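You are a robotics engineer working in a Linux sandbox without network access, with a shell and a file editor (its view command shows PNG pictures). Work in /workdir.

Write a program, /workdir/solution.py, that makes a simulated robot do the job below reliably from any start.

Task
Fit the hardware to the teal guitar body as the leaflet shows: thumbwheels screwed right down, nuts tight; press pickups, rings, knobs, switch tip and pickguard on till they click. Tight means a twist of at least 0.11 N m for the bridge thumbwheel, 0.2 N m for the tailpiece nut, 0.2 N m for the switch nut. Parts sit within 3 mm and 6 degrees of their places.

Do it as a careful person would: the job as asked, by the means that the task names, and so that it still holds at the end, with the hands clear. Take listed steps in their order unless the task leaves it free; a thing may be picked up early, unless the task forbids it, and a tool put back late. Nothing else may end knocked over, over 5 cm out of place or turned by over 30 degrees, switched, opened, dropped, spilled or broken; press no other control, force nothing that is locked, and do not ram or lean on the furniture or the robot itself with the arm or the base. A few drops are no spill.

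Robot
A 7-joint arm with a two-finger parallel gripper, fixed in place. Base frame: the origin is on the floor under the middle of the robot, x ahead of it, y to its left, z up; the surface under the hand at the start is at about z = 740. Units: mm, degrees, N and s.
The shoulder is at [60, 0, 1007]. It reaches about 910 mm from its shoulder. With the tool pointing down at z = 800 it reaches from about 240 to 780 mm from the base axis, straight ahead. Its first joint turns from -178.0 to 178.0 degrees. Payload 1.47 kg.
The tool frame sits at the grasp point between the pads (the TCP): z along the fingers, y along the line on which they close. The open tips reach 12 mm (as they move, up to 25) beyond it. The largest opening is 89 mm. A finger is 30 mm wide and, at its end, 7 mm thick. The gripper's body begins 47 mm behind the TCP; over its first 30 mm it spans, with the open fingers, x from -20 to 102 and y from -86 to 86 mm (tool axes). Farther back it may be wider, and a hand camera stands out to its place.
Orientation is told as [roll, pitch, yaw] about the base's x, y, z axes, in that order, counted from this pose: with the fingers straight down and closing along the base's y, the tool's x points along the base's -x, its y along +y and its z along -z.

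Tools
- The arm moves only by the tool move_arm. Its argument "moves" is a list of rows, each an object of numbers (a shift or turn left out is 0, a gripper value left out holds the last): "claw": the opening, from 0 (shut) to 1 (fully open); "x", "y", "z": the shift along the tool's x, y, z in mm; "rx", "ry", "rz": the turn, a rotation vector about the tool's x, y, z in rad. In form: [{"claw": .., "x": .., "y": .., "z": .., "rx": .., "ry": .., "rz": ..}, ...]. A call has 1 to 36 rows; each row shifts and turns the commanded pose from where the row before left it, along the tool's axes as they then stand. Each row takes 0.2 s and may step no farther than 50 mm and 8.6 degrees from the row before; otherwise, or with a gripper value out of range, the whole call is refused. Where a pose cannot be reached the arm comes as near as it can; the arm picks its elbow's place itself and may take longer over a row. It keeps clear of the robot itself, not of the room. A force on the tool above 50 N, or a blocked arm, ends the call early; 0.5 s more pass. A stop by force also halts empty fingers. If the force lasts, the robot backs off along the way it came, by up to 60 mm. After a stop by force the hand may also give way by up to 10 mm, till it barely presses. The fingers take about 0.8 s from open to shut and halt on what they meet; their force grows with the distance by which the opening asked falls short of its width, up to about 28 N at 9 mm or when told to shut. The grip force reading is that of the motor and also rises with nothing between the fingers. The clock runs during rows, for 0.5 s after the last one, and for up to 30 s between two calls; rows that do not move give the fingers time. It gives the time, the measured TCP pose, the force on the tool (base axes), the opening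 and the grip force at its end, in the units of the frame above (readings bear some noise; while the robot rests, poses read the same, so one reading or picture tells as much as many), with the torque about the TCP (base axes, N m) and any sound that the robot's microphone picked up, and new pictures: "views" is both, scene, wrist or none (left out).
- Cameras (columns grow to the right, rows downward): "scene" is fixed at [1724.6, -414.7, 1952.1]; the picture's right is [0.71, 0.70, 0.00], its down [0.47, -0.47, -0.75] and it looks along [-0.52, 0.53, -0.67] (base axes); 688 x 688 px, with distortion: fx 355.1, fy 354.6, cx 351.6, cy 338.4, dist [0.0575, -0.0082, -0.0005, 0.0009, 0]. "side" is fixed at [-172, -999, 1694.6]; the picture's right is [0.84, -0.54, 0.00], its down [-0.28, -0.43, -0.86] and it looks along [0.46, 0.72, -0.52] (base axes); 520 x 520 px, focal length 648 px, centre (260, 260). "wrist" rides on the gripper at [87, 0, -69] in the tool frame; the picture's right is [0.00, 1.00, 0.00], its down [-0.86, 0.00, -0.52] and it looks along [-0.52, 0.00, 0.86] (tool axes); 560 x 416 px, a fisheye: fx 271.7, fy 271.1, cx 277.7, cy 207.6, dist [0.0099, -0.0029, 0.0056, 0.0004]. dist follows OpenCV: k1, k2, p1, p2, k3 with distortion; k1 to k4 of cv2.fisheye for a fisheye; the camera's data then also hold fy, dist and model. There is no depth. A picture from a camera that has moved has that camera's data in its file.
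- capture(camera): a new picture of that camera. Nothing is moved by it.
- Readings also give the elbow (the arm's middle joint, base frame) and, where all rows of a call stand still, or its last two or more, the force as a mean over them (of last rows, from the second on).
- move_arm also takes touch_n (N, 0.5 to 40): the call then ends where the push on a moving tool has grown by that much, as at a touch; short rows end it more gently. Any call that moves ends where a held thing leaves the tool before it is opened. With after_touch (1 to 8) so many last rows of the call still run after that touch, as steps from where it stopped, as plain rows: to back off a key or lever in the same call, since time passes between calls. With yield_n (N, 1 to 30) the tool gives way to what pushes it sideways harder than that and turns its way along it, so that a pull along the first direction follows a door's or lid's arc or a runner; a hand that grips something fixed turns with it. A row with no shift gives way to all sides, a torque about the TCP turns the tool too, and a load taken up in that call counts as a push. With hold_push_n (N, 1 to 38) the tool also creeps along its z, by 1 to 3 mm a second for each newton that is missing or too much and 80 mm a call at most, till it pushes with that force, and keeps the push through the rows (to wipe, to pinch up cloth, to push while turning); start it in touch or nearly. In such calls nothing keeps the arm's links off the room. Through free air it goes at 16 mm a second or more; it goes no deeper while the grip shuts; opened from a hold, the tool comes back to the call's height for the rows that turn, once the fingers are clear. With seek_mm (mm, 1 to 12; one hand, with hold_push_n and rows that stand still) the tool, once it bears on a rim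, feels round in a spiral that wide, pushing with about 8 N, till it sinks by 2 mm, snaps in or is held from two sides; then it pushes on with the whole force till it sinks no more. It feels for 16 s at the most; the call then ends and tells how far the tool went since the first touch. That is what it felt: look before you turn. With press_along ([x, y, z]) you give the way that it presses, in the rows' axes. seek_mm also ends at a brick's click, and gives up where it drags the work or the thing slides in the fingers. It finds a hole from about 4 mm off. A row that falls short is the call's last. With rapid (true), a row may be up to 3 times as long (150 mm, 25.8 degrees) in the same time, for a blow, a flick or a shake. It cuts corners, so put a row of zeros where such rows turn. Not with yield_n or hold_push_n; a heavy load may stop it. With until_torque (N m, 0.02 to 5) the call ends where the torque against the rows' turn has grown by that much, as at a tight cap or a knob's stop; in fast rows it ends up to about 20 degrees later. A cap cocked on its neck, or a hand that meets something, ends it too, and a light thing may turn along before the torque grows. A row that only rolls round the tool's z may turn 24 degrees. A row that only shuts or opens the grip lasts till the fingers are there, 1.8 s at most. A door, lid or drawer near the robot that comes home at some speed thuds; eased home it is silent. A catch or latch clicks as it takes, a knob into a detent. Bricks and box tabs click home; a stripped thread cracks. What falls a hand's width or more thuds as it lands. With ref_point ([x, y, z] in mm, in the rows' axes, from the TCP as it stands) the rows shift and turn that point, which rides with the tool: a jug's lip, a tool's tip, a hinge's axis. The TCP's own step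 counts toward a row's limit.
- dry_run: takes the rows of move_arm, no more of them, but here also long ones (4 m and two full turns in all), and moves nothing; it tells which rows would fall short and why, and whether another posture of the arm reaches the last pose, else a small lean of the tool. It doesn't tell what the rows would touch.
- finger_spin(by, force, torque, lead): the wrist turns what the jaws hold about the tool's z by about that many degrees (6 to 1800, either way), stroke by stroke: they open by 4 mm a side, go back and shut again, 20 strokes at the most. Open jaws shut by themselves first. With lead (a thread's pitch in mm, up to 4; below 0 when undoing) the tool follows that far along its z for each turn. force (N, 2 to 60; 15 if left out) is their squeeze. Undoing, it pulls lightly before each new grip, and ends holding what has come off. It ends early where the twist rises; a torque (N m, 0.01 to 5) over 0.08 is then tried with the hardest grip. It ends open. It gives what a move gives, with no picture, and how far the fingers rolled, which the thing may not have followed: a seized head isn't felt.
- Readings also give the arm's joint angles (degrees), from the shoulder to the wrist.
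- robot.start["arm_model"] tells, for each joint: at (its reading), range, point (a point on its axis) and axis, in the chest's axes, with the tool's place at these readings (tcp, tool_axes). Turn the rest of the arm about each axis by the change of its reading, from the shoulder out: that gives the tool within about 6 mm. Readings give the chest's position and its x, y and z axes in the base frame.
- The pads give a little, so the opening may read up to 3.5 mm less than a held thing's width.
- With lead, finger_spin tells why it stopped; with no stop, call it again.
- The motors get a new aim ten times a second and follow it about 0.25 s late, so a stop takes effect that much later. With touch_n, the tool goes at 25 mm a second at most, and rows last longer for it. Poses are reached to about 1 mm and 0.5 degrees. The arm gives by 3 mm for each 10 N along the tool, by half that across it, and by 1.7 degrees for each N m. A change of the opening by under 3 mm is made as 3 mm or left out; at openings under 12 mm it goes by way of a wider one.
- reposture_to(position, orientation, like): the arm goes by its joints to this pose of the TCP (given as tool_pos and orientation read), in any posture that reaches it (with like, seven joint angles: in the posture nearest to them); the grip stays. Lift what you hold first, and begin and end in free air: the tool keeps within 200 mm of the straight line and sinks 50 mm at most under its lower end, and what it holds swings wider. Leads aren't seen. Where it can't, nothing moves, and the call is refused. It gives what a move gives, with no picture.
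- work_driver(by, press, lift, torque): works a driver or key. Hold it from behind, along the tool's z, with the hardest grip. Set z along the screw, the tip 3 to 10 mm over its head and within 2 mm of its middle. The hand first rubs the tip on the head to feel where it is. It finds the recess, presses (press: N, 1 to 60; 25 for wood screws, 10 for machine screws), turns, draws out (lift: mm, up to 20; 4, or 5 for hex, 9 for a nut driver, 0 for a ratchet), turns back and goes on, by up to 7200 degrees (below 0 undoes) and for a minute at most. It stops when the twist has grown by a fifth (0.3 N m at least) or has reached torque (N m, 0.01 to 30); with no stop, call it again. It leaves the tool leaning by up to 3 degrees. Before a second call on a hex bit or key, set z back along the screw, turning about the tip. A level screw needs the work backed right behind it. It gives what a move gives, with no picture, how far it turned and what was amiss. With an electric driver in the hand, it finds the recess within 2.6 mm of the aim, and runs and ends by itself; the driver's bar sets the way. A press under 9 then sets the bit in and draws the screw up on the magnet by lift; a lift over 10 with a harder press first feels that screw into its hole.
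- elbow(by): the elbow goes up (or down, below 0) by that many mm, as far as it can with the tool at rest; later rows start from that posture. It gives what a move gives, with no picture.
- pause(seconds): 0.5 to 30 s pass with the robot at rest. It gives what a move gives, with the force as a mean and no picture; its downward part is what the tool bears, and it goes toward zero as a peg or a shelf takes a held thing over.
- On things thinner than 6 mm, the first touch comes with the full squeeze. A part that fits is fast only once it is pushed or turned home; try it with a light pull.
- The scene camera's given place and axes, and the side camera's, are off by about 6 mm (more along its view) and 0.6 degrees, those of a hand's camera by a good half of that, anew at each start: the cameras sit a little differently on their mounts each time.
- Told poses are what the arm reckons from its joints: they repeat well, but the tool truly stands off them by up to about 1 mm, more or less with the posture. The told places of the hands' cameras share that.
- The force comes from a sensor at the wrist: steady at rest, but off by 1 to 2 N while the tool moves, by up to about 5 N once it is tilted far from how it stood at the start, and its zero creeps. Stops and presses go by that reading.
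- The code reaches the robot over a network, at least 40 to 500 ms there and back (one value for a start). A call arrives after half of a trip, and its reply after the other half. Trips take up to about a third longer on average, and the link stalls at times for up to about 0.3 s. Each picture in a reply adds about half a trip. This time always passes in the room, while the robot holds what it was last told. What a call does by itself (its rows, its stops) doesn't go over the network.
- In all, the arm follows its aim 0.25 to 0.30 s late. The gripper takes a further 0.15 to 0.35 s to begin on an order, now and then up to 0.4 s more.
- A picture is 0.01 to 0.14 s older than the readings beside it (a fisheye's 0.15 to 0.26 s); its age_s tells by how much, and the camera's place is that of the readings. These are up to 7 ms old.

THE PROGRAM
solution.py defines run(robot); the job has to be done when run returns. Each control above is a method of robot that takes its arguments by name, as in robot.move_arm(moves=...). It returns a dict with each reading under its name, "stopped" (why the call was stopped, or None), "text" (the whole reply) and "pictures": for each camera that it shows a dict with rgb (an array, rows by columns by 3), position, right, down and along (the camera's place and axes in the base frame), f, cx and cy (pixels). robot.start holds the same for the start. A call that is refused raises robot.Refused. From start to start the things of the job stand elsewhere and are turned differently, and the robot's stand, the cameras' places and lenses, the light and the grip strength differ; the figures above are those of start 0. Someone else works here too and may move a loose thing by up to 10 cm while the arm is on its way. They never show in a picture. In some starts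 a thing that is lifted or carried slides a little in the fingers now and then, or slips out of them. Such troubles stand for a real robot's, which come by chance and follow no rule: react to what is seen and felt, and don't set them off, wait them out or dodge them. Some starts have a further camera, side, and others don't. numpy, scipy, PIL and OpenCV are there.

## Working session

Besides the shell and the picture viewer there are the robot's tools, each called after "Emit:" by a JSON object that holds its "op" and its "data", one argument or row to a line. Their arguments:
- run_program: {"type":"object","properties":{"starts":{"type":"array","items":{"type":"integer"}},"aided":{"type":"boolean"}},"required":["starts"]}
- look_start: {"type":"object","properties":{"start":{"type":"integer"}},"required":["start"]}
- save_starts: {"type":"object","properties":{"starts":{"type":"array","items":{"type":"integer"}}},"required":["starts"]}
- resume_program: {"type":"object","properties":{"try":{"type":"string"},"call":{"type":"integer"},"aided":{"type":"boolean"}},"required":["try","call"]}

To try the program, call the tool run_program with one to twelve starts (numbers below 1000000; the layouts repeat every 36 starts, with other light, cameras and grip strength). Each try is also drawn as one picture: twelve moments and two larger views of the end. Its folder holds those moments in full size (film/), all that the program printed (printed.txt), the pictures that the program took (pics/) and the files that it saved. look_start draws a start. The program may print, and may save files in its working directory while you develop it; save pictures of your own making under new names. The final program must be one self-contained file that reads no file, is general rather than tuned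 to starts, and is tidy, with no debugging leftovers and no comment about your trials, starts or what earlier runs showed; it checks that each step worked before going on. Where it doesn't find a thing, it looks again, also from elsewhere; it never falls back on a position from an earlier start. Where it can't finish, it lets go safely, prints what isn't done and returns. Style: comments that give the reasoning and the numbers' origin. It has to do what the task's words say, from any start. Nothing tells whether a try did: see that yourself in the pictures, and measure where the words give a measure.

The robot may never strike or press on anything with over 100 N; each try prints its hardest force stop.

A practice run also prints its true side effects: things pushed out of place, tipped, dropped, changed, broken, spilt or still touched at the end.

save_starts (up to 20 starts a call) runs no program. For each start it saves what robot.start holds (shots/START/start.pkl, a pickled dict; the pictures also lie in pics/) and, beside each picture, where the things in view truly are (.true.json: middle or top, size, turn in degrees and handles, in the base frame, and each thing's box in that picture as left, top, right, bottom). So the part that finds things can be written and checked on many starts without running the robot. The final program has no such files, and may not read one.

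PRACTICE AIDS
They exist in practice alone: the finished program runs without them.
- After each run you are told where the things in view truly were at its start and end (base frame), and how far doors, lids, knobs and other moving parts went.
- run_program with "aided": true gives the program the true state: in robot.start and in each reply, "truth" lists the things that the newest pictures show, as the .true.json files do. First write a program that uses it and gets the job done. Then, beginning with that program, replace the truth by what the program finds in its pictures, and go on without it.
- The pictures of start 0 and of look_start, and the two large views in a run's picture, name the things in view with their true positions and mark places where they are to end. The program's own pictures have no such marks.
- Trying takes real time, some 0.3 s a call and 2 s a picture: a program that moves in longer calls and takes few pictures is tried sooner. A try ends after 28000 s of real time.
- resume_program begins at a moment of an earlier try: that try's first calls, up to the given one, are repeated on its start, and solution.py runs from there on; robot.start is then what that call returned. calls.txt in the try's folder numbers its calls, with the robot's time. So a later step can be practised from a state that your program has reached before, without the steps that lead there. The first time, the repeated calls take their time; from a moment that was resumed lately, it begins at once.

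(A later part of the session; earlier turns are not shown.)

Emit:
{"op": "run_program", "data": {
  "starts": [0,36,72,108,144,180,216],
  "aided": true
}}

```text
start 0: the program ran to its end; ended at 213 s after 72 calls; force stops 0; side effects: guitar wheel1 is still touched; picture: runs/013_start0/film.png
truly, at the start (base frame, mm): guitar body middle [608.0, 37.0, 777.0], turned -90.0 degrees; guitar bridge middle [633.0, 405.0, 755.0], turned 0.0 degrees; tailpiece middle [670.0, 330.0, 756.0], turned 0.0 degrees; control plate middle [718.0, 365.0, 757.0], turned -90.0 degrees; bridge thumbwheel middle [485.0, 427.0, 752.0], turned -90.0 degrees; bridge thumbwheel middle [485.0, 365.0, 752.0], turned -90.0 degrees; tailpiece nut middle [635.0, 477.0, 746.0], turned 2.0 degrees; tailpiece nut middle [599.0, 350.0, 754.0], turned -89.0 degrees; neck pickup middle [339.0, -305.0, 753.0], turned 146.0 degrees; middle pickup middle [497.0, -235.0, 757.0], turned 82.0 degrees; bridge pickup middle [512.0, -315.0, 761.0], turned -90.0 degrees; pickup ring middle [612.0, -280.0, 752.0], turned -90.0 degrees; pickup ring middle [612.0, -370.0, 752.0], turned -90.0 degrees; switch nut middle [485.0, 303.0, 752.0], turned -90.0 degrees; switch tip middle [625.0, 308.0, 754.0], turned -104.0 degrees; dome knob middle [324.0, 440.0, 749.0], turned -4.0 degrees
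truly, at the end (base frame, mm): guitar body middle [608.0, 37.0, 777.0], turned -90.0 degrees; guitar bridge middle [633.0, 405.0, 755.0], turned 0.0 degrees; tailpiece middle [670.0, 330.0, 756.0], turned 0.0 degrees; control plate middle [718.0, 365.0, 757.0], turned -90.0 degrees; bridge thumbwheel middle [485.0, 427.0, 752.0], turned -90.0 degrees; bridge thumbwheel middle [576.0, 113.0, 791.0], turned -149.0 degrees; tailpiece nut middle [635.0, 477.0, 746.0], turned 2.0 degrees; tailpiece nut middle [599.0, 350.0, 754.0], turned -89.0 degrees; neck pickup middle [339.0, -305.0, 753.0], turned 146.0 degrees; middle pickup middle [497.0, -235.0, 757.0], turned 82.0 degrees; bridge pickup middle [512.0, -315.0, 761.0], turned -90.0 degrees; pickup ring middle [612.0, -280.0, 752.0], turned -90.0 degrees; pickup ring middle [612.0, -370.0, 752.0], turned -90.0 degrees; switch nut middle [485.0, 303.0, 752.0], turned -90.0 degrees; switch tip middle [625.0, 308.0, 754.0], turned -104.0 degrees; dome knob middle [324.0, 440.0, 749.0], turned -4.0 degrees

start 36: the program ran to its end; ended at 208 s after 111 calls; force stops 1, the hardest at 50 N; side effects: none; picture: runs/013_start36/film.png
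truly, at the start (base frame, mm): guitar body middle [608.0, 37.0, 777.0], turned -90.0 degrees; guitar bridge middle [633.0, 405.0, 755.0], turned 0.0 degrees; tailpiece middle [670.0, 330.0, 756.0], turned 0.0 degrees; control plate middle [718.0, 365.0, 757.0], turned -90.0 degrees; bridge thumbwheel middle [485.0, 427.0, 752.0], turned -90.0 degrees; bridge thumbwheel middle [485.0, 365.0, 752.0], turned -90.0 degrees; tailpiece nut middle [635.0, 477.0, 746.0], turned 2.0 degrees; tailpiece nut middle [599.0, 350.0, 754.0], turned -89.0 degrees; neck pickup middle [339.0, -305.0, 753.0], turned 146.0 degrees; middle pickup middle [497.0, -235.0, 757.0], turned 82.0 degrees; bridge pickup middle [512.0, -315.0, 761.0], turned -90.0 degrees; pickup ring middle [612.0, -280.0, 752.0], turned -90.0 degrees; pickup ring middle [612.0, -370.0, 752.0], turned -90.0 degrees; switch nut middle [485.0, 303.0, 752.0], turned -90.0 degrees; switch tip middle [625.0, 308.0, 754.0], turned -104.0 degrees; dome knob middle [324.0, 440.0, 749.0], turned -4.0 degrees
truly, at the end (base frame, mm): guitar body middle [608.0, 37.0, 777.0], turned -91.0 degrees; guitar bridge middle [633.0, 405.0, 755.0], turned 0.0 degrees; tailpiece middle [670.0, 330.0, 756.0], turned 0.0 degrees; control plate middle [718.0, 365.0, 757.0], turned -90.0 degrees; bridge thumbwheel middle [485.0, 427.0, 752.0], turned -90.0 degrees; bridge thumbwheel middle [485.0, 365.0, 752.0], turned -90.0 degrees; tailpiece nut middle [635.0, 477.0, 746.0], turned 2.0 degrees; tailpiece nut middle [599.0, 350.0, 754.0], turned -89.0 degrees; neck pickup middle [339.0, -305.0, 753.0], turned 146.0 degrees; middle pickup middle [497.0, -235.0, 757.0], turned 82.0 degrees; bridge pickup middle [512.0, -315.0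, 761.0], turned -90.0 degrees; pickup ring middle [613.0, 65.0, 789.0], turned 90.0 degrees; pickup ring middle [612.0, -370.0, 752.0], turned -90.0 degrees; switch nut middle [485.0, 303.0, 752.0], turned -90.0 degrees; switch tip middle [625.0, 308.0, 754.0], turned -104.0 degrees; dome knob middle [324.0, 440.0, 749.0], turned -4.0 degrees

start 72: the program ran to its end; ended at 173 s after 111 calls; force stops 1, the hardest at 50 N; side effects: none; picture: runs/013_start72/film.png
truly, at the start (base frame, mm): guitar body middle [608.0, 37.0, 777.0], turned -90.0 degrees; guitar bridge middle [633.0, 405.0, 755.0], turned 0.0 degrees; tailpiece middle [670.0, 330.0, 756.0], turned 0.0 degrees; control plate middle [718.0, 365.0, 757.0], turned -90.0 degrees; bridge thumbwheel middle [485.0, 427.0, 752.0], turned -90.0 degrees; bridge thumbwheel middle [485.0, 365.0, 752.0], turned -90.0 degrees; tailpiece nut middle [635.0, 477.0, 746.0], turned 2.0 degrees; tailpiece nut middle [599.0, 350.0, 754.0], turned -89.0 degrees; neck pickup middle [339.0, -305.0, 753.0], turned 146.0 degrees; middle pickup middle [497.0, -235.0, 757.0], turned 82.0 degrees; bridge pickup middle [512.0, -315.0, 761.0], turned -90.0 degrees; pickup ring middle [612.0, -280.0, 752.0], turned -90.0 degrees; pickup ring middle [612.0, -370.0, 752.0], turned -90.0 degrees; switch nut middle [485.0, 303.0, 752.0], turned -90.0 degrees; switch tip middle [625.0, 308.0, 754.0], turned -104.0 degrees; dome knob middle [324.0, 440.0, 749.0], turned -4.0 degrees
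truly, at the end (base frame, mm): guitar body middle [608.0, 37.0, 777.0], turned -90.0 degrees; guitar bridge middle [633.0, 405.0, 755.0], turned 0.0 degrees; tailpiece middle [670.0, 330.0, 756.0], turned 0.0 degrees; control plate middle [718.0, 365.0, 757.0], turned -90.0 degrees; bridge thumbwheel middle [485.0, 427.0, 752.0], turned -90.0 degrees; bridge thumbwheel middle [485.0, 365.0, 752.0], turned -90.0 degrees; tailpiece nut middle [635.0, 477.0, 746.0], turned 2.0 degrees; tailpiece nut middle [599.0, 350.0, 754.0], turned -89.0 degrees; neck pickup middle [339.0, -305.0, 753.0], turned 146.0 degrees; middle pickup middle [497.0, -235.0, 757.0], turned 78.0 degrees; bridge pickup middle [613.0, 65.0, 786.0], turned 89.0 degrees; pickup ring middle [613.0, 65.0, 789.0], turned 89.0 degrees; pickup ring middle [612.0, -370.0, 752.0], turned -90.0 degrees; switch nut middle [485.0, 303.0, 752.0], turned -90.0 degrees; switch tip middle [625.0, 308.0, 754.0], turned -104.0 degrees; dome knob middle [324.0, 440.0, 749.0], turned -4.0 degrees

start 108: the program ran to its end; ended at 23 s after 12 calls; force stops 0; side effects: none; picture: runs/013_start108/film.png
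truly, at the start (base frame, mm): guitar body middle [608.0, 37.0, 777.0], turned -90.0 degrees; guitar bridge middle [633.0, 405.0, 755.0], turned 0.0 degrees; tailpiece middle [670.0, 330.0, 756.0], turned 0.0 degrees; control plate middle [718.0, 365.0, 757.0], turned -90.0 degrees; bridge thumbwheel middle [485.0, 427.0, 752.0], turned -90.0 degrees; bridge thumbwheel middle [485.0, 365.0, 752.0], turned -90.0 degrees; tailpiece nut middle [635.0, 477.0, 746.0], turned 2.0 degrees; tailpiece nut middle [599.0, 350.0, 754.0], turned -89.0 degrees; neck pickup middle [339.0, -305.0, 753.0], turned 146.0 degrees; middle pickup middle [497.0, -235.0, 757.0], turned 82.0 degrees; bridge pickup middle [512.0, -315.0, 761.0], turned -90.0 degrees; pickup ring middle [612.0, -280.0, 752.0], turned -90.0 degrees; pickup ring middle [612.0, -370.0, 752.0], turned -90.0 degrees; switch nut middle [485.0, 303.0, 752.0], turned -90.0 degrees; switch tip middle [625.0, 308.0, 754.0], turned -104.0 degrees; dome knob middle [324.0, 440.0, 749.0], turned -4.0 degrees
truly, at the end (base frame, mm): guitar body middle [608.0, 37.0, 777.0], turned -90.0 degrees; guitar bridge middle [633.0, 405.0, 755.0], turned 0.0 degrees; tailpiece middle [670.0, 330.0, 756.0], turned 0.0 degrees; control plate middle [718.0, 365.0, 757.0], turned -90.0 degrees; bridge thumbwheel middle [485.0, 427.0, 752.0], turned -90.0 degrees; bridge thumbwheel middle [485.0, 365.0, 752.0], turned -90.0 degrees; tailpiece nut middle [635.0, 477.0, 746.0], turned 2.0 degrees; tailpiece nut middle [599.0, 350.0, 754.0], turned -89.0 degrees; neck pickup middle [339.0, -305.0, 753.0], turned 146.0 degrees; middle pickup middle [497.0, -235.0, 757.0], turned 82.0 degrees; bridge pickup middle [512.0, -315.0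, 761.0], turned -90.0 degrees; pickup ring middle [612.0, -280.0, 752.0], turned -90.0 degrees; pickup ring middle [612.0, -370.0, 752.0], turned -90.0 degrees; switch nut middle [485.0, 303.0, 752.0], turned -90.0 degrees; switch tip middle [625.0, 308.0, 754.0], turned -104.0 degrees; dome knob middle [324.0, 440.0, 749.0], turned -4.0 degrees

start 144: the program ran to its end; ended at 130 s after 87 calls; force stops 0; side effects: none; picture: runs/013_start144/film.png
truly, at the start (base frame, mm): guitar body middle [608.0, 37.0, 777.0], turned -90.0 degrees; guitar bridge middle [633.0, 405.0, 755.0], turned 0.0 degrees; tailpiece middle [670.0, 330.0, 756.0], turned 0.0 degrees; control plate middle [718.0, 365.0, 757.0], turned -90.0 degrees; bridge thumbwheel middle [485.0, 427.0, 752.0], turned -90.0 degrees; bridge thumbwheel middle [485.0, 365.0, 752.0], turned -90.0 degrees; tailpiece nut middle [635.0, 477.0, 746.0], turned 2.0 degrees; tailpiece nut middle [599.0, 350.0, 754.0], turned -89.0 degrees; neck pickup middle [339.0, -305.0, 753.0], turned 146.0 degrees; middle pickup middle [497.0, -235.0, 757.0], turned 82.0 degrees; bridge pickup middle [512.0, -315.0, 761.0], turned -90.0 degrees; pickup ring middle [612.0, -280.0, 752.0], turned -90.0 degrees; pickup ring middle [612.0, -370.0, 752.0], turned -90.0 degrees; switch nut middle [485.0, 303.0, 752.0], turned -90.0 degrees; switch tip middle [625.0, 308.0, 754.0], turned -104.0 degrees; dome knob middle [324.0, 440.0, 749.0], turned -4.0 degrees
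truly, at the end (base frame, mm): guitar body middle [608.0, 37.0, 777.0], turned -90.0 degrees; guitar bridge middle [633.0, 405.0, 755.0], turned 0.0 degrees; tailpiece middle [670.0, 330.0, 756.0], turned 0.0 degrees; control plate middle [718.0, 365.0, 757.0], turned -90.0 degrees; bridge thumbwheel middle [485.0, 427.0, 752.0], turned -90.0 degrees; bridge thumbwheel middle [485.0, 365.0, 752.0], turned -90.0 degrees; tailpiece nut middle [635.0, 477.0, 746.0], turned 2.0 degrees; tailpiece nut middle [599.0, 349.0, 754.0], turned -90.0 degrees; neck pickup middle [339.0, -305.0, 753.0], turned 146.0 degrees; middle pickup middle [497.0, -235.0, 757.0], turned 82.0 degrees; bridge pickup middle [512.0, -315.0, 761.0], turned -90.0 degrees; pickup ring middle [612.0, -280.0, 752.0], turned -90.0 degrees; pickup ring middle [612.0, -370.0, 752.0], turned -90.0 degrees; switch nut middle [485.0, 303.0, 752.0], turned -90.0 degrees; switch tip middle [519.0, 25.0, 815.0], turned -109.0 degrees; dome knob middle [324.0, 440.0, 749.0], turned -4.0 degrees

start 180: the program ran to its end; ended at 102 s after 73 calls; force stops 1, the hardest at 51 N; side effects: none; picture: runs/013_start180/film.png
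truly, at the start (base frame, mm): guitar body middle [608.0, 37.0, 777.0], turned -90.0 degrees; guitar bridge middle [633.0, 405.0, 755.0], turned 0.0 degrees; tailpiece middle [670.0, 330.0, 756.0], turned 0.0 degrees; control plate middle [718.0, 365.0, 757.0], turned -90.0 degrees; bridge thumbwheel middle [485.0, 427.0, 752.0], turned -90.0 degrees; bridge thumbwheel middle [485.0, 365.0, 752.0], turned -90.0 degrees; tailpiece nut middle [635.0, 477.0, 746.0], turned 2.0 degrees; tailpiece nut middle [599.0, 350.0, 754.0], turned -89.0 degrees; neck pickup middle [339.0, -305.0, 753.0], turned 146.0 degrees; middle pickup middle [497.0, -235.0, 757.0], turned 82.0 degrees; bridge pickup middle [512.0, -315.0, 761.0], turned -90.0 degrees; pickup ring middle [612.0, -280.0, 752.0], turned -90.0 degrees; pickup ring middle [612.0, -370.0, 752.0], turned -90.0 degrees; switch nut middle [485.0, 303.0, 752.0], turned -90.0 degrees; switch tip middle [625.0, 308.0, 754.0], turned -104.0 degrees; dome knob middle [324.0, 440.0, 749.0], turned -4.0 degrees
truly, at the end (base frame, mm): guitar body middle [608.0, 36.0, 777.0], turned -90.0 degrees; guitar bridge middle [633.0, 405.0, 755.0], turned 0.0 degrees; tailpiece middle [670.0, 330.0, 756.0], turned 0.0 degrees; control plate middle [718.0, 365.0, 757.0], turned -90.0 degrees; bridge thumbwheel middle [485.0, 427.0, 752.0], turned -90.0 degrees; bridge thumbwheel middle [485.0, 365.0, 752.0], turned -90.0 degrees; tailpiece nut middle [635.0, 477.0, 746.0], turned 2.0 degrees; tailpiece nut middle [599.0, 350.0, 754.0], turned -89.0 degrees; neck pickup middle [339.0, -305.0, 753.0], turned 146.0 degrees; middle pickup middle [497.0, -235.0, 757.0], turned 82.0 degrees; bridge pickup middle [512.0, -315.0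, 761.0], turned -90.0 degrees; pickup ring middle [612.0, -280.0, 752.0], turned -90.0 degrees; pickup ring middle [612.0, -370.0, 752.0], turned -90.0 degrees; switch nut middle [485.0, 303.0, 752.0], turned -90.0 degrees; switch tip middle [625.0, 308.0, 754.0], turned -104.0 degrees; dome knob middle [324.0, 440.0, 749.0], turned -4.0 degrees

start 216: the program ran to its end; ended at 134 s after 88 calls; force stops 0; side effects: guitar middle pickup is still touched; picture: runs/013_start216/film.png
truly, at the start (base frame, mm): guitar body middle [608.0, 37.0, 777.0], turned -90.0 degrees; guitar bridge middle [633.0, 405.0, 755.0], turned 0.0 degrees; tailpiece middle [670.0, 330.0, 756.0], turned 0.0 degrees; control plate middle [718.0, 365.0, 757.0], turned -90.0 degrees; bridge thumbwheel middle [485.0, 427.0, 752.0], turned -90.0 degrees; bridge thumbwheel middle [485.0, 365.0, 752.0], turned -90.0 degrees; tailpiece nut middle [635.0, 477.0, 746.0], turned 2.0 degrees; tailpiece nut middle [599.0, 350.0, 754.0], turned -89.0 degrees; neck pickup middle [339.0, -305.0, 753.0], turned 146.0 degrees; middle pickup middle [497.0, -235.0, 757.0], turned 82.0 degrees; bridge pickup middle [512.0, -315.0, 761.0], turned -90.0 degrees; pickup ring middle [612.0, -280.0, 752.0], turned -90.0 degrees; pickup ring middle [612.0, -370.0, 752.0], turned -90.0 degrees; switch nut middle [485.0, 303.0, 752.0], turned -90.0 degrees; switch tip middle [625.0, 308.0, 754.0], turned -104.0 degrees; dome knob middle [324.0, 440.0, 749.0], turned -4.0 degrees
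truly, at the end (base frame, mm): guitar body middle [608.0, 37.0, 777.0], turned -90.0 degrees; guitar bridge middle [633.0, 405.0, 755.0], turned 0.0 degrees; tailpiece middle [670.0, 330.0, 756.0], turned 0.0 degrees; control plate middle [718.0, 365.0, 757.0], turned -90.0 degrees; bridge thumbwheel middle [485.0, 427.0, 752.0], turned -90.0 degrees; bridge thumbwheel middle [485.0, 365.0, 752.0], turned -90.0 degrees; tailpiece nut middle [635.0, 477.0, 746.0], turned 2.0 degrees; tailpiece nut middle [599.0, 350.0, 754.0], turned -89.0 degrees; neck pickup middle [339.0, -305.0, 753.0], turned 146.0 degrees; middle pickup middle [622.0, 7.0, 838.0], turned -91.0 degrees; bridge pickup middle [512.0, -315.0, 761.0], turned -90.0 degrees; pickup ring middle [612.0, -280.0, 752.0], turned -90.0 degrees; pickup ring middle [612.0, -370.0, 752.0], turned -90.0 degrees; switch nut middle [485.0, 303.0, 752.0], turned -90.0 degrees; switch tip middle [625.0, 308.0, 754.0], turned -104.0 degrees; dome knob middle [324.0, 440.0, 749.0], turned -4.0 degrees
```

```bash
cd /workdir; for s in 0 36 72 108 144 180 216; do echo == $s; cat runs/013_start$s/log.txt | sed 's/the commanded pose now lies.*//; s/  */ /g' | grep -v "^body\|in hand\|^plan\|gripped" | cut -c1-520 | awk '/^ tq/{printf "%s", $0; next} {print}'; done
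```

```text
== 0
thumbwheel [485.57 365.68 748.18 0.12 -1.47 0.62] q 0.68 next 0.00
 touch part in body [ -36.7 73.84 22.4 0.17 0.19 -100.01] F [-0.2 -0.1 -0.2]
#38 move_arm t=76 p=[576.07 113.13 816.28] F=[-0.33 -0.23 6.68] M=[-0.11 0.01 0.02] w=21.9 g=27.9 the tool went since the first touch: [-0.5, 0.1, -0.6] | stopped in row 3: it sank and bears again, or is held from two sides; the commanded pose is now the measured one
 seek part in body [ -37.1 72.96 5.51 1.37 0.19 -100.01] F [-0.33 -0.23 6.68]
#39 finger_spin t=141 p=[576.47 114.03 813.28] F=[-0.2 0.22 0.22] M=[-0.03 0. 0. ] w=32.7 g=0.1 fingers rolled: 1160.0 | strokes: 7
#39 spin t=141 p=[576.47 114.03 813.28] F=[-0.2 0.22 0.22] M=[-0.03 0. 0. ] w=32.7 g=0.1 fingers rolled: 1160.0 | strokes: 7
#40 finger_spin t=176 p=[576.57 113.13 812.78] F=[0.07 0.12 0.17] M=[-0.02 -0.01 -0.01] w=33.5 g=0.0 fingers rolled: 256.0 | strokes: 4 | stopped: the twist at the wrist rose to the torque asked for
#40 spin t=176 p=[576.57 113.13 812.78] F=[0.07 0.12 0.17] M=[-0.02 -0.01 -0.01] w=33.5 g=0.0 fingers rolled: 256.0 | strokes: 4 | stopped: the twist at the wrist rose to the torque asked for
 truth [([576.0, 113.0, 791.0], 176.0, 0)]
#42 shut t=178 p=[576.53 113.15 812.78] F=[-0.03 0.11 0.19] M=[-0.02 -0.02 -0.01] w=21.6 g=28.2 
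 tq 0.18 21.6 tq 0.19 21.6 tq 0.23 21.6 tq 0.26 21.6 tq 0.24 21.9 tq 0.21 21.9 tq 0.19 21.9 tq 0.1 21.9 tq 0.09 21.6 tq 0.11 21.6 tq 0.16 21.6 tq 0.2 21.6 truth [([576.0, 113.0, 791.0], 168.0, 0)]
 tq -0.16 21.6 tq -0.2 21.6 tq -0.19 21.6 tq -0.17 21.6 tq -0.16 21.6 tq -0.13 21.6 tq -0.13 21.6 tq -0.08 21.6 tq -0.07 21.6 tq -0.05 21.6 tq -0.02 21.6 tq -0.03 21.6 tq -0.02 21.6 tq -0.02 21.6 tq -0.03 21.6 tq -0.02 21.6 truth [([576.0, 113.0, 791.0], -149.0, 0)]
== 36
knob [537.24 365.25 748.86 0.66 0.94 -0.86] q 0.68 next 0.00
 touch part in body [-94.36 76.44 10.55 -0.38 0.09 0.31] F [ 1.1 0.9 -0.3]
 truth []
 press touch, tips at 25.6
 25.5 [-0.9 -0.1 3.8] 25.2 [-1.7 0.3 7.1] 25.1 [-2.5 -0.7 10.5]#47 move_arm t=88 p=[519.19 118.09 833.37] F=[-6.2 -0.6 14.2] M=[0. 0.18 0.01] w=0.0 g=21.8 heard: snap
 24.4 [-6.2 -0.6 14.2] 24.3 [-8.4 -2.2 18.4] 24.3 [-9.1 -1.4 21.4] 24.3 [-10.9 -2. 25.3] 24.3 [-12.9 -2.4 29.2] 24.3 [-14.7 -3. 33.4] 24.2 [-16.8 -3.6 37.3] 24.2 [-18.7 -4.1 41.3]#55 move_arm t=101 p=[520.29 118.19 833.57] F=[-2.4 -0.8 4.1] M=[ 0.04 0.08 -0.01] w=0.0 g=22.5 stops so far: 1, the hardest at 50 N | stopped in row 3: the force on the tool passed its limit at 50 N (the readings are from after the stop); the commanded pose is now the measured one
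 24.6 [-2.4 -0.8 4.1]#56 move_arm t=102 p=[520.29 118.19 833.57] F=[-3.4 -0.8 7.8] M=[0.02 0.11 0. ] w=0.0 g=22.0 stops so far: 1, the hardest at 50 N
 24.6 [-3.4 -0.8 7.8]#57 move_arm t=104 p=[520.29 118.29 833.57] F=[-5.2 -1.4 12.1] M=[0.02 0.18 0. ] w=0.0 g=22.0 stops so far: 1, the hardest at 50 N
 24.6 [-5.2 -1.4 12.1]#58 move_arm t=105 p=[519.99 117.99 856.37] F=[-0.11 -0.24 0.33] M=[0.02 0.01 0.01] w=0.0 g=22.8 stops so far: 1, the hardest at 50 N
#59 move_arm t=108 p=[519.89 118.09 842.57] F=[ 0.18 -0.04 -0.07] M=[0.02 0.04 0. ] w=0.0 g=22.9 stops so far: 1, the hardest at 50 N

 again touch, tips at 33.6
#60 move_arm t=110 p=[520.09 117.99 872.97] F=[-0.06 -0.16 0.4 ] M=[-0.01 0.03 0. ] w=0.0 g=23.0 stops so far: 1, the hardest at 50 N
 truth []
#62 move_arm t=111 p=[519.8 118.1 899.83] F=[-0.1 -0.2 -0.4] M=[ 0.03 -0.01 -0.01] w=0.0 g=23.0 stops so far: 1, the hardest at 50 N
#63 reposture_to t=118 p=[ 623.3 -282.6 900.13] F=[ 0.3 0.2 -0.4] M=[-0.01 0.04 0.01] w=0.0 g=23.0 stops so far: 1, the hardest at 50 N
#64 move_arm t=120 p=[ 623.7 -282.5 835.33] F=[ 0.25 -0.16 -0.38] M=[0.04 0.05 0.01] w=0.0 g=22.8 stops so far: 1, the hardest at 50 N
#66 move_arm t=122 p=[ 624.03 -282.18 900.35] F=[ 0.7 -0.3 0. ] M=[0.05 0.08 0. ] w=0.0 g=22.5 stops so far: 1, the hardest at 50 N
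#67 reposture_to t=126 p=[ 613.33 -268.58 900.35] F=[ 0.3 -0.1 -0.1] M=[0.02 0.05 0. ] w=0.0 g=22.4 stops so far: 1, the hardest at 50 N
#68 move_arm t=127 p=[ 613.13 -267.88 834.85] F=[ 0.46 -0.06 -0.35] M=[-0.02 0. 0.01] w=0.0 g=22.6 stops so far: 1, the hardest at 50 N
#70 move_arm t=129 p=[ 612.92 -267.99 900.04] F=[ 0.4 -0.1 -0.5] M=[0.02 0.05 0. ] w=0.0 g=23.1 stops so far: 1, the hardest at 50 N
#71 reposture_to t=133 p=[ 603.12 -287.69 900.14] F=[-0.1 0.2 -0.2] M=[-0.02 0. 0.01] w=0.0 g=22.0 stops so far: 1, the hardest at 50 N
#72 move_arm t=135 p=[ 603.32 -288.29 834.24] F=[ 0.65 -0.21 -0.49] M=[-0.01 0.06 0. ] w=0.0 g=23.4 stops so far: 1, the hardest at 50 N
ring [ 611.73 -280.07 748.82 -0.36 -0.11 -0.45] q 0.67 next 0.00
#74 move_arm t=137 p=[ 603.34 -288.39 899.61] F=[ 0.6 -0.1 -0.4] M=[0.01 0.08 0. ] w=0.0 g=22.7 stops so far: 1, the hardest at 50 N
#75 reposture_to t=142 p=[ 611.64 -280.09 900.61] F=[ 0.3 -0.1 -0.2] M=[0.02 0.04 0. ] w=0.0 g=22.9 stops so far: 1, the hardest at 50 N
#76 move_arm t=144 p=[ 611.84 -279.59 797.11] F=[ 0.6 -0.2 -0.53] M=[0.03 0.06 0. ] w=0.0 g=22.5 stops so far: 1, the hardest at 50 N
#77 move_arm t=146 p=[ 611.74 -279.39 796.91] F=[ 0.37 0. -0.12] M=[0.02 0.06 0. ] w=58.1 g=0.1 stops so far: 1, the hardest at 50 N
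#78 move_arm t=149 p=[ 611.84 -280.29 772.31] F=[ 0.29 -0.05 -0.19] M=[-0.02 0.05 0.01] w=58.1 g=0.1 stops so far: 1, the hardest at 50 N
#79 move_arm t=151 p=[ 611.84 -280.29 772.51] F=[ 0.2 -0.01 -0.04] M=[0.01 0.04 0. ] w=49.9 g=27.4 stops so far: 1, the hardest at 50 N
#80 move_arm t=152 p=[ 612.24 -280.79 802.21] F=[0.13 0.14 0.08] M=[0. 0.06 0. ] w=49.9 g=27.8 stops so far: 1, the hardest at 50 N
#82 move_arm t=155 p=[ 612.04 -280.28 899.97] F=[ 0.4 -0.1 -0.2] M=[0. 0.05 0. ] w=49.9 g=28.1 stops so far: 1, the hardest at 50 N
#83 reposture_to t=159 p=[612.04 63.82 899.67] F=[ 0.2 -0.3 -0.3] M=[0.05 0.02 0.01] w=49.9 g=27.8 stops so far: 1, the hardest at 50 N
#84 move_arm t=160 p=[611.84 65.22 831.87] F=[ 0.6 -0.01 -0.48] M=[0.02 0.06 0.01] w=49.9 g=28.3 stops so far: 1, the hardest at 50 N
#86 move_arm t=163 p=[612.26 63.5 831.89] F=[ 0.37 -0.21 -0.2 ] M=[0.05 0.08 0. ] w=49.9 g=27.9 stops so far: 1, the hardest at 50 N
#87 move_arm t=166 p=[612.56 64.3 811.99] F=[0. 0. 0.] M=[0.06 0.03 0. ] w=49.9 g=27.5 stops so far: 1, the hardest at 50 N
 touch part in body [ 0.15 24.7 4.38 0.19 -0.15 179.88] F [0. 0. 0.]
#88 move_arm t=167 p=[612.86 64.3 812.29] F=[ 0.26 -0.1 -0.1 ] M=[0.03 0.05 0. ] w=53.9 g=0.0 stops so far: 1, the hardest at 50 N
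#89 move_arm t=169 p=[612.26 64.1 846.49] F=[ 0.03 -0.12 0.24] M=[ 0.07 0.01 -0.01] w=53.9 g=0.1 stops so far: 1, the hardest at 50 N
#91 move_arm t=171 p=[612.39 63.99 846.5 ] F=[ 0.21 -0.1 -0.1 ] M=[0.02 0.05 0. ] w=40.7 g=0.0 stops so far: 1, the hardest at 50 N
#92 move_arm t=173 p=[612.79 64.29 823.8 ] F=[ 0.34 -0.01 -0.42] M=[0. 0.04 0. ] w=40.7 g=0.0 stops so far: 1, the hardest at 50 N
#93 move_arm t=175 p=[613.29 64.59 818.8 ] F=[ 0.2 -0.1 0.5] M=[0.02 0.05 0.01] w=40.7 g=0.0 stops so far: 1, the hardest at 50 N
 press touch, tips at 11.0
#94 move_arm t=176 p=[613.69 64.59 818.7 ] F=[-1. -0.3 3.6] M=[0.05 0.08 0. ] w=40.7 g=0.4 stops so far: 1, the hardest at 50 N
 10.9 [-1. -0.3 3.6]#95 move_arm t=178 p=[613.69 64.69 818.7 ] F=[-0.6 0. 6. ] M=[0.05 0.04 0.01] w=41.1 g=0.0 stops so far: 1, the hardest at 50 N
 10.9 [-0.6 0. 6. ]#96 move_arm t=179 p=[613.69 64.79 818.6 ] F=[-2.3 -0.3 9.6] M=[0.05 0.13 0.01] w=41.1 g=1.0 stops so far: 1, the hardest at 50 N
 10.8 [-2.3 -0.3 9.6]#97 move_arm t=181 p=[613.79 64.99 818.4 ] F=[-4.4 -0.6 12.7] M=[0.04 0.15 0.01] w=41.6 g=2.2 stops so far: 1, the hardest at 50 N
 10.6 [-4.4 -0.6 12.7]#98 move_arm t=184 p=[614.69 64.89 815.8 ] F=[-1.6 0.8 10.2] M=[0.25 0.15 0.03] w=46.4 g=0.0 heard: snap | stops so far: 1, the hardest at 50 N
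 8.0 [-1.6 0.8 10.2]#99 move_arm t=186 p=[614.89 64.59 817.4 ] F=[-5.9 0. 17.4] M=[-0.01 0.21 -0.01] w=38.7 g=2.9 stops so far: 1, the hardest at 50 N
 9.6 [-5.9 0. 17.4]#100 move_arm t=187 p=[614.69 65.09 817.2 ] F=[-7.4 0.1 20.9] M=[-0.08 0.32 -0.02] w=39.2 g=3.9 stops so far: 1, the hardest at 50 N
 9.4 [-7.4 0.1 20.9]#101 move_arm t=189 p=[614.69 65.09 817.2 ] F=[-8.5 -0.1 22.5] M=[-0.04 0.33 -0.02] w=39.2 g=4.2 stops so far: 1, the hardest at 50 N
 9.4 [-8.5 -0.1 22.5]#102 move_arm t=190 p=[614.69 65.19 817.1 ] F=[-10.5 -0.2 25.9] M=[-0.08 0.39 -0.03] w=39.6 g=5.5 stops so far: 1, the hardest at 50 N
 9.3 [-10.5 -0.2 25.9]#103 move_arm t=192 p=[614.69 65.19 817. ] F=[-12.3 -0.3 29.6] M=[-0.11 0.47 -0.03] w=40.0 g=6.8 stops so far: 1, the hardest at 50 N
 9.2 [-12.3 -0.3 29.6]#104 move_arm t=195 p=[614.79 64.99 817.3 ] F=[-13.7 -1.5 33.9] M=[-0.19 0.49 0. ] w=38.1 g=7.0 stops so far: 1, the hardest at 50 N
 9.5 [-13.7 -1.5 33.9]#105 move_arm t=197 p=[615.09 65.19 816.3 ] F=[-14.7 -1.2 36. ] M=[-0.15 0.47 -0.02] w=43.1 g=10.0 stops so far: 1, the hardest at 50 N
 8.5 [-14.7 -1.2 36. ]#106 move_arm t=200 p=[615.19 65.29 816.3 ] F=[-16.5 -1.4 38.8] M=[-0.18 0.59 0. ] w=42.5 g=10.1 stops so far: 1, the hardest at 50 N
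 8.5 [-16.5 -1.4 38.8]#107 move_arm t=201 p=[616.29 54.09 801.5 ] F=[-1.8 -0.6 4.7] M=[-0.07 0.12 -0.02] w=44.0 g=1.2 stops so far: 1, the hardest at 50 N | stopped in row 3: the held thing left the tool; the commanded pose is now the measured one
 -6.3 [-1.8 -0.6 4.7]#108 move_arm t=203 p=[615.89 55.29 826.8 ] F=[ 0.28 -0.07 0.05] M=[-0.03 0.04 0.01] w=41.1 g=0.0 stops so far: 1, the hardest at 50 N
#109 move_arm t=206 p=[615.99 54.09 812.2 ] F=[ 0.42 -0.18 -0.01] M=[0.04 0.05 0. ] w=41.1 g=0.0 stops so far: 1, the hardest at 50 N

 again touch, tips at 4.4
#110 move_arm t=207 p=[615.89 55.29 842.7 ] F=[ 0. -0.08 0.16] M=[0.01 0.04 0. ] w=41.1 g=0.1 stops so far: 1, the hardest at 50 N
 truth [([613.0, 65.0, 789.0], 90.0, 0)]
== 72
bridge pickup [ 510.24 -315.46 748.6 -0.1 0.39 -0.38] q 0.45 next 0.00
 touch part in body [ -0.19 24.71 -10.3 0.1 0.04 179.93] F [ 0.2 -0.1 -0.1]
 press touch, tips at 16.6
 16.6 [-1.3 -0.2 3.4] 16.5 [-3.5 -0.7 7.3] 16.5 [-5.6 -0.8 10.9] 16.3 [-7.6 -1.1 14.3] 16.3 [-9.4 -1.5 18. ] 16.3 [-11.4 -1.5 21.4] 16.2 [-13.2 -1.8 24.8] 16.2 [-13.8 -2.7 27.7] 16.1 [-16.9 -2.2 31.8] 16.1 [-17.3 -3.3 34.7]#54 move_arm t=86 p=[612.5 63.93 823.86] F=[-20. -2.7 37. ] M=[-0.04 0.57 0.13] w=0.0 g=21.6 heard: snap
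 15.3 [-20. -2.7 37. ] 15.3 [-21.8 -2.8 40.6]#56 move_arm t=89 p=[613.8 63.93 823.96] F=[-3.3 -0.3 6.2] M=[0. 0.03 0.01] w=0.0 g=22.0 stops so far: 1, the hardest at 50 N | stopped in row 3: the force on the tool passed its limit at 50 N (the readings are from after the stop); the commanded pose is now the measured one
 15.4 [-3.3 -0.3 6.2]#57 move_arm t=90 p=[613.8 63.93 823.96] F=[-3.8 -0.6 6.8] M=[0.02 0.07 0.01] w=0.0 g=21.8 stops so far: 1, the hardest at 50 N
 15.4 [-3.8 -0.6 6.8]#58 move_arm t=92 p=[613.8 63.53 848.86] F=[-0.1 0.09 0.09] M=[ 0. -0.01 0. ] w=0.0 g=22.2 stops so far: 1, the hardest at 50 N
#59 move_arm t=94 p=[613.5 63.93 834.86] F=[0.06 0.03 0.11] M=[0. 0.01 0. ] w=0.0 g=22.3 stops so far: 1, the hardest at 50 N

 again touch, tips at 26.3
#60 move_arm t=95 p=[613.7 63.63 865.36] F=[-0.32 -0.2 0.15] M=[-0.01 0.01 0. ] w=0.0 g=22.0 stops so far: 1, the hardest at 50 N
 truth [([613.0, 65.0, 786.0], 89.0, 0)]
#62 move_arm t=96 p=[613.2 63.86 899.06] F=[-0.1 0. -0.1] M=[0. 0. 0.] w=0.0 g=22.4 stops so far: 1, the hardest at 50 N
#63 reposture_to t=100 p=[ 623.2 -282.64 899.96] F=[-0.1 0.1 -0.1] M=[-0.01 -0.01 0. ] w=0.0 g=22.5 stops so far: 1, the hardest at 50 N
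#64 move_arm t=102 p=[ 623.7 -282.14 834.86] F=[ 0.06 -0.02 -0.44] M=[-0.02 -0.04 0. ] w=0.0 g=22.1 stops so far: 1, the hardest at 50 N
#66 move_arm t=103 p=[ 623.89 -282.76 900.67] F=[-0.3 -0.5 -0.1] M=[ 0.06 -0.05 0. ] w=0.0 g=22.3 stops so far: 1, the hardest at 50 N
#67 reposture_to t=106 p=[ 613.69 -268.36 899.97] F=[ 0.1 0. -0.2] M=[0. 0.01 0. ] w=0.0 g=22.9 stops so far: 1, the hardest at 50 N
#68 move_arm t=107 p=[ 612.89 -268.16 835.07] F=[ 0.09 -0.34 -0.59] M=[-0.01 0. 0. ] w=0.0 g=22.4 stops so far: 1, the hardest at 50 N
#70 move_arm t=108 p=[ 612.62 -268.17 900.79] F=[-0.5 -0.1 -0.6] M=[ 0.02 -0.06 0. ] w=0.0 g=22.4 stops so far: 1, the hardest at 50 N
#71 reposture_to t=112 p=[ 603.32 -287.87 900.09] F=[0. 0. 0.] M=[0. 0.01 0. ] w=0.0 g=22.0 stops so far: 1, the hardest at 50 N
#72 move_arm t=113 p=[ 603.52 -288.37 834.89] F=[ 0.01 -0.28 -0.22] M=[0.02 0.02 0. ] w=0.0 g=22.6 stops so far: 1, the hardest at 50 N
ring [ 610.69 -281.12 749.5 0.31 -0.01 -0.5 ] q 0.67 next 0.00
#74 move_arm t=115 p=[ 603.93 -288.25 900.2 ] F=[-0.4 -0.2 -0.3] M=[ 0.02 -0.06 0. ] w=0.0 g=21.8 stops so far: 1, the hardest at 50 N
#75 reposture_to t=120 p=[ 610.33 -281.35 899.5 ] F=[ 0. 0. -0.1] M=[0. 0. 0.] w=0.0 g=21.8 stops so far: 1, the hardest at 50 N
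#76 move_arm t=122 p=[ 610.83 -281.05 798.4 ] F=[ 0.22 -0.14 -0.34] M=[0.04 0. 0. ] w=0.0 g=22.6 stops so far: 1, the hardest at 50 N
#77 move_arm t=123 p=[ 610.83 -281.05 798.6 ] F=[-0.1 -0.22 -0.03] M=[ 0.02 -0.01 0. ] w=58.0 g=0.0 stops so far: 1, the hardest at 50 N
#78 move_arm t=125 p=[ 611.33 -281.15 772.5 ] F=[-0.27 -0.05 -0.1 ] M=[ 0.01 -0.04 0. ] w=58.0 g=0.1 stops so far: 1, the hardest at 50 N
#79 move_arm t=127 p=[ 611.13 -281.35 772.7 ] F=[-0.28 -0.05 -0.17] M=[ 0.01 -0.04 0. ] w=49.9 g=27.5 stops so far: 1, the hardest at 50 N
#80 move_arm t=129 p=[ 610.73 -281.25 803.2 ] F=[-0.03 0.09 0.17] M=[ 0.02 -0.01 0. ] w=49.9 g=27.5 stops so far: 1, the hardest at 50 N
#82 move_arm t=130 p=[ 610.93 -281.34 900.39] F=[ 0.2 -0.1 -0.2] M=[0. 0.02 0. ] w=49.9 g=27.5 stops so far: 1, the hardest at 50 N
#83 reposture_to t=134 p=[612.23 64.66 900.19] F=[ 0. 0. -0.4] M=[ 0.01 -0.01 0. ] w=49.9 g=27.5 stops so far: 1, the hardest at 50 N
#84 move_arm t=135 p=[612.43 63.66 831.19] F=[ 0.31 -0.06 -0.57] M=[ 0. -0.01 0. ] w=49.9 g=27.7 stops so far: 1, the hardest at 50 N
#86 move_arm t=137 p=[612.54 63.68 831.5 ] F=[ 0. -0.01 -0.14] M=[-0.01 0. 0. ] w=49.9 g=27.2 stops so far: 1, the hardest at 50 N
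#87 move_arm t=140 p=[612.74 63.88 810. ] F=[-0.1 -0.2 0.5] M=[ 0.02 -0.01 0. ] w=49.9 g=27.5 stops so far: 1, the hardest at 50 N
 touch part in body [ 0.1 24.56 2.38 0.04 0.06 179.96] F [-0.1 -0.2 0.5]
#88 move_arm t=141 p=[612.74 63.88 810. ] F=[ 0. -0.15 0.2 ] M=[0.02 0.01 0. ] w=53.9 g=0.0 stops so far: 1, the hardest at 50 N
#89 move_arm t=143 p=[612.24 63.58 845.2 ] F=[-0.31 -0.33 0.28] M=[ 0.05 -0.04 -0.01] w=53.9 g=0.1 stops so far: 1, the hardest at 50 N
#91 move_arm t=144 p=[612.25 63.69 845.11] F=[-0.13 -0.34 -0.07] M=[ 0.06 -0.02 -0.01] w=40.9 g=0.1 stops so far: 1, the hardest at 50 N
#92 move_arm t=145 p=[613.35 64.29 823.51] F=[ 0.17 -0.45 -0.24] M=[ 0.03 -0.01 -0.01] w=40.9 g=0.1 stops so far: 1, the hardest at 50 N
#93 move_arm t=147 p=[613.65 64.39 818.71] F=[-0.4 -0.3 0.4] M=[ 0.05 -0.04 0. ] w=40.9 g=0.1 stops so far: 1, the hardest at 50 N
 press touch, tips at 10.9
#94 move_arm t=148 p=[613.85 64.69 818.61] F=[-0.6 -0.9 3.1] M=[ 0.05 -0.02 0. ] w=40.9 g=0.5 stops so far: 1, the hardest at 50 N
 10.8 [-0.6 -0.9 3.1]#95 move_arm t=149 p=[613.85 64.59 818.51] F=[-2.1 0. 6.3] M=[0.05 0.03 0. ] w=41.2 g=0.3 stops so far: 1, the hardest at 50 N
 10.7 [-2.1 0. 6.3]#96 move_arm t=150 p=[613.95 64.59 818.41] F=[-3.9 0. 9.7] M=[0.05 0.09 0. ] w=41.2 g=0.6 stops so far: 1, the hardest at 50 N
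 10.6 [-3.9 0. 9.7]#97 move_arm t=152 p=[614.05 64.79 818.31] F=[-5.8 -0.2 13. ] M=[0.03 0.14 0. ] w=41.5 g=1.8 stops so far: 1, the hardest at 50 N
 10.5 [-5.8 -0.2 13. ]#98 move_arm t=154 p=[614.85 63.99 818.11] F=[-5.6 -1.9 14.4] M=[0.22 0.24 0.09] w=38.0 g=7.4 heard: snap | stops so far: 1, the hardest at 50 N
 10.3 [-5.6 -1.9 14.4]#99 move_arm t=156 p=[615.15 64.09 817.91] F=[-5.1 -1.8 17.4] M=[-0.03 0.35 0.07] w=38.3 g=2.0 stops so far: 1, the hardest at 50 N
 10.1 [-5.1 -1.8 17.4]#100 move_arm t=158 p=[615.15 64.49 816.41] F=[-7.9 -1.4 20.2] M=[-0.13 0.31 0. ] w=45.5 g=5.4 stops so far: 1, the hardest at 50 N
 8.6 [-7.9 -1.4 20.2]#101 move_arm t=160 p=[615.15 63.79 817.81] F=[-8.9 -1.9 22.9] M=[-0.01 0.34 0.03] w=38.0 g=10.2 stops so far: 1, the hardest at 50 N
 10.0 [-8.9 -1.9 22.9]#102 move_arm t=161 p=[615.25 64.39 817.61] F=[-10.9 -2.1 27. ] M=[-0.17 0.45 0.02] w=39.1 g=5.4 stops so far: 1, the hardest at 50 N
 9.8 [-10.9 -2.1 27. ]#103 move_arm t=162 p=[615.35 64.29 817.51] F=[-12.6 -1.2 30.5] M=[-0.13 0.52 -0.01] w=39.7 g=5.9 stops so far: 1, the hardest at 50 N
 9.7 [-12.6 -1.2 30.5]#104 move_arm t=164 p=[615.35 64.39 817.41] F=[-13. -1.9 33.2] M=[-0.17 0.56 0. ] w=40.0 g=6.2 stops so far: 1, the hardest at 50 N
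 9.6 [-13. -1.9 33.2]#105 move_arm t=165 p=[615.35 64.39 814.21] F=[-13.9 -2.2 34.2] M=[-0.07 0.57 -0.03] w=52.8 g=17.4 stops so far: 1, the hardest at 50 N
 6.4 [-13.9 -2.2 34.2]#106 move_arm t=168 p=[615.65 64.39 816.81] F=[-17.2 -2.2 41.7] M=[-0.24 0.71 0.08] w=42.9 g=14.6 stops so far: 1, the hardest at 50 N
 9.0 [-17.2 -2.2 41.7]#107 move_arm t=169 p=[616.05 64.09 815.51] F=[-17.1 -2.1 41. ] M=[-0.21 0.55 0. ] w=49.3 g=15.9 stops so far: 1, the hardest at 50 N
 7.7 [-17.1 -2.1 41. ]#108 move_arm t=170 p=[612.95 63.79 818.81] F=[ 0.75 -0.21 0.91] M=[ 0.01 0.01 -0.01] w=38.9 g=0.0 stops so far: 1, the hardest at 50 N | stopped in row 3: the held thing left the tool; the commanded pose is now the measured one
#109 move_arm t=172 p=[612.95 63.69 817.71] F=[-0.5 -0.5 0.5] M=[0.08 0. 0.01] w=41.2 g=0.1 stops so far: 1, the hardest at 50 N

 again touch, tips at 9.9
#110 move_arm t=173 p=[613.05 63.69 847.81] F=[-0.3 -0.14 0.34] M=[ 0.01 -0.03 0. ] w=41.2 g=0.1 stops so far: 1, the hardest at 50 N
 truth [([613.0, 65.0, 789.0], 89.0, 0)]
== 108
control plate [718. 365. 756. 0. 0. 90.] q 0.00 next 0.00
Traceback (most recent call last):
 File "solution.py", line 56, in run
 get('control plate',(718,365,757.5),[turn(Z,90),turn(Z,-90)],748,pose((-94,49,0),turn(Z,90)),[0],(0,15,-15,30,-30,45,-45),up=32); release(); told(a,'control plate')
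 ~~~^^^^^^^^^^^^^^^^^^^^^^^^^^^^^^^^^^^^^^^^^^^^^^^^^^^^^^^^^^^^^^^^^^^^^^^^^^^^^^^^^^^^^^^^^^^^^^^^^^^^^^^^^^^^^^^^^^^^^^^^^^^^^
 File "solution.py", line 10, in get
 g,W=plan(a,kind,P,ground(P[:3,3],z),[B@D@pose(R=turn(Z,y)) for y in yaws],bodypts(),leans)
 ~~~~^^^^^^^^^^^^^^^^^^^^^^^^^^^^^^^^^^^^^^^^^^^^^^^^^^^^^^^^^^^^^^^^^^^^^^^^^^^^^^^^^^
 File "/workdir/dev/lab.py", line 71, in plan
 return best[1:]
 ~~~~^^^^
TypeError: 'NoneType' object is not subscriptable
== 144
switch tip [ 634.85 305.14 754.77 88.89 0.1 -105.08] q 0.70 next 0.70
 put [ 399.26 -59.9 739.62 0.02 -0.1 -179.78]
switch tip [399.51 -58.42 740.91 0.69 -0.27 1.72] q 0.58 next 0.00
 touch part in body [-94.31 -15.31 26.95 -0.05 -0.28 -0.05] F [-0.4 0. 0.5]
 truth [([519.0, 26.0, 821.0], -109.0, 2)]
 press touch, tips at 41.9
 41.6 [-0.3 -0.1 2.8] 41.3 [ 0. -0.1 4.6] 41.2 [-0.2 -0.1 6.8] 41.1 [-2. -1.1 10.8] 41.0 [-3.5 -1.2 14.6] 40.9 [-4.6 -0.3 17.9] 40.6 [-5.7 -1. 21.8] 40.6 [-6.3 -1.1 23.4] 40.4 [-7.6 -1.2 26.8] 40.2 [-10.3 -1.3 31. ] 40.2 [-12.7 -1.5 35.2] 40.2 [-14.7 -1.7 39.1] 40.1 [-16.7 -1.8 43.1]
 again touch, tips at 40.8
 truth [([519.0, 25.0, 815.0], -109.0, 1)]
== 180
pickguard [ 701.45 -325.7 759.73 1.32 -0.02 90.51] q 0.83 next 0.00
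 touch part in body [-78.54 -92.85 11.27 0.08 -0.4 89.81] F [-0.3 0.1 0.3]
 press touch, tips at 12.4
 12.4 [-0.8 0. 3.7] 12.3 [-2. 0.7 7.4] 12.3 [-4.2 1. 11.5] 12.2 [-6.1 1.3 15.5] 12.2 [-8.1 1.6 19.4] 12.1 [-10.2 1.8 23.4] 12.1 [-12.2 2. 27.4] 12.0 [-14.3 2.2 31.2] 11.9 [-16.3 2.6 35.3]#49 move_arm t=71 p=[532.51 -53.05 819.63] F=[-17.4 2.5 36.3] M=[ 0.12 0.45 -0.02] w=0.0 g=22.0 heard: snap
 11.0 [-17.4 2.5 36.3] 11.0 [-19.5 2.7 41.5]#51 move_arm t=74 p=[532.81 -52.55 819.83] F=[-1.4 0.3 1.4] M=[ 0. -0.03 0.02] w=0.0 g=21.9 stops so far: 1, the hardest at 51 N | stopped in row 3: the force on the tool passed its limit at 51 N (the readings are from after the stop); the commanded pose is now the measured one
 11.2 [-1.4 0.3 1.4]#52 move_arm t=75 p=[532.91 -52.45 819.73] F=[-4.4 1.6 8.3] M=[0.08 0.14 0.03] w=0.0 g=21.9 stops so far: 1, the hardest at 51 N
 11.1 [-4.4 1.6 8.3]#53 move_arm t=76 p=[532.91 -52.45 819.73] F=[-6.6 2.1 12.4] M=[0.06 0.18 0.03] w=0.0 g=22.1 stops so far: 1, the hardest at 51 N
 11.1 [-6.6 2.1 12.4]#54 move_arm t=78 p=[533.01 -53.15 842.93] F=[0.14 0.09 0.14] M=[0. 0.03 0. ] w=0.0 g=20.2 stops so far: 1, the hardest at 51 N
#55 move_arm t=80 p=[533.91 -53.15 828.73] F=[0.09 0.07 0.05] M=[-0.01 0.01 0.02] w=0.0 g=20.5 stops so far: 1, the hardest at 51 N

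 again touch, tips at 20.1
#56 move_arm t=81 p=[533.71 -52.75 859.63] F=[-0.22 -0.06 0.03] M=[0. 0.03 0.01] w=0.0 g=20.3 stops so far: 1, the hardest at 51 N
#58 move_arm t=83 p=[533.09 -53.07 899.22] F=[ 0.1 0. -0.3] M=[0. 0.02 0.01] w=0.0 g=20.8 stops so far: 1, the hardest at 51 N
#59 reposture_to t=85 p=[543.39 -50.87 899.82] F=[ 0. 0.2 -0.1] M=[-0.02 0. 0.01] w=0.0 g=20.2 stops so far: 1, the hardest at 51 N
#60 move_arm t=86 p=[543.99 -51.17 875.42] F=[ 0.36 -0.03 -0.37] M=[0. 0.03 0.01] w=0.0 g=20.6 stops so far: 1, the hardest at 51 N
#62 move_arm t=87 p=[543.55 -51.14 900.08] F=[ 0.2 0.3 -0.3] M=[-0.04 0.03 0. ] w=0.0 g=20.7 stops so far: 1, the hardest at 51 N
#63 reposture_to t=90 p=[529.45 -40.64 899.98] F=[ 0.2 -0.1 -0.2] M=[0.02 0.02 0.01] w=0.0 g=20.0 stops so far: 1, the hardest at 51 N
#64 move_arm t=91 p=[529.15 -41.74 875.48] F=[ 0.08 0.16 -0.38] M=[-0.02 0. 0. ] w=0.0 g=20.8 stops so far: 1, the hardest at 51 N
#66 move_arm t=92 p=[528.55 -41.74 900.58] F=[ 0.1 -0.1 -0.1] M=[0.01 0.01 0. ] w=0.0 g=20.0 stops so far: 1, the hardest at 51 N
#67 reposture_to t=96 p=[526.65 -63.24 899.98] F=[ 0.2 0.2 -0.2] M=[-0.02 0.04 0. ] w=0.0 g=20.4 stops so far: 1, the hardest at 51 N
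#68 move_arm t=97 p=[526.85 -63.14 875.48] F=[ 0.38 0. -0.33] M=[0.01 0. 0.01] w=0.0 g=20.5 stops so far: 1, the hardest at 51 N
#70 move_arm t=98 p=[526.56 -62.65 900.29] F=[-0.3 0. -0.1] M=[ 0. -0.04 0. ] w=0.0 g=20.6 stops so far: 1, the hardest at 51 N
#71 reposture_to t=101 p=[480.36 -52.55 899.69] F=[ 0.6 -0.4 -0.3] M=[0.04 0.03 0.04] w=0.0 g=20.7 stops so far: 1, the hardest at 51 N
#72 move_arm t=102 p=[481.26 -52.35 820.09] F=[ 0.82 -0.22 -0.1 ] M=[0.04 0.06 0.05] w=0.0 g=19.9 stops so far: 1, the hardest at 51 N
== 216
middle pickup [ 498.13 -221.35 757.5 -91.47 1.56 173.36] q 0.13 next 0.12
 put [403.27 -60.5 762.09 0.88 -0.43 0.48]
middle pickup [398.5 -58.66 741.25 2.38 5.5 -2.67] q 0.13 next 0.00
 touch part in body [ 0.43 -32.42 -10.43 0.03 -0.08 -0.11] F [0. 0.3 0.5]
 press touch, tips at 37.5
 37.5 [-1.7 0. 3. ] 37.5 [-1.7 0. 6. ] 37.5 [-2.1 0.7 9. ] 37.6 [-3.5 0.5 12.2] 37.5 [-4.8 0.8 16.3] 37.4 [-3.8 -0.3 16.4] 37.3 [-7.3 -0.2 21.2] 37.3 [-8.2 -0.9 23.9] 37.2 [-7.7 -0.5 26.4] 37.1 [-9.9 -0.3 29.8] 37.1 [-11.2 0. 32.7] 36.8 [-10.9 0.1 34.7] 36.6 [-10.2 0.3 35.7] 35.8 [-9.1 0.1 36.7]
 again touch, tips at 35.7
 truth [([622.0, 7.0, 838.0], -91.0, 87)]
```

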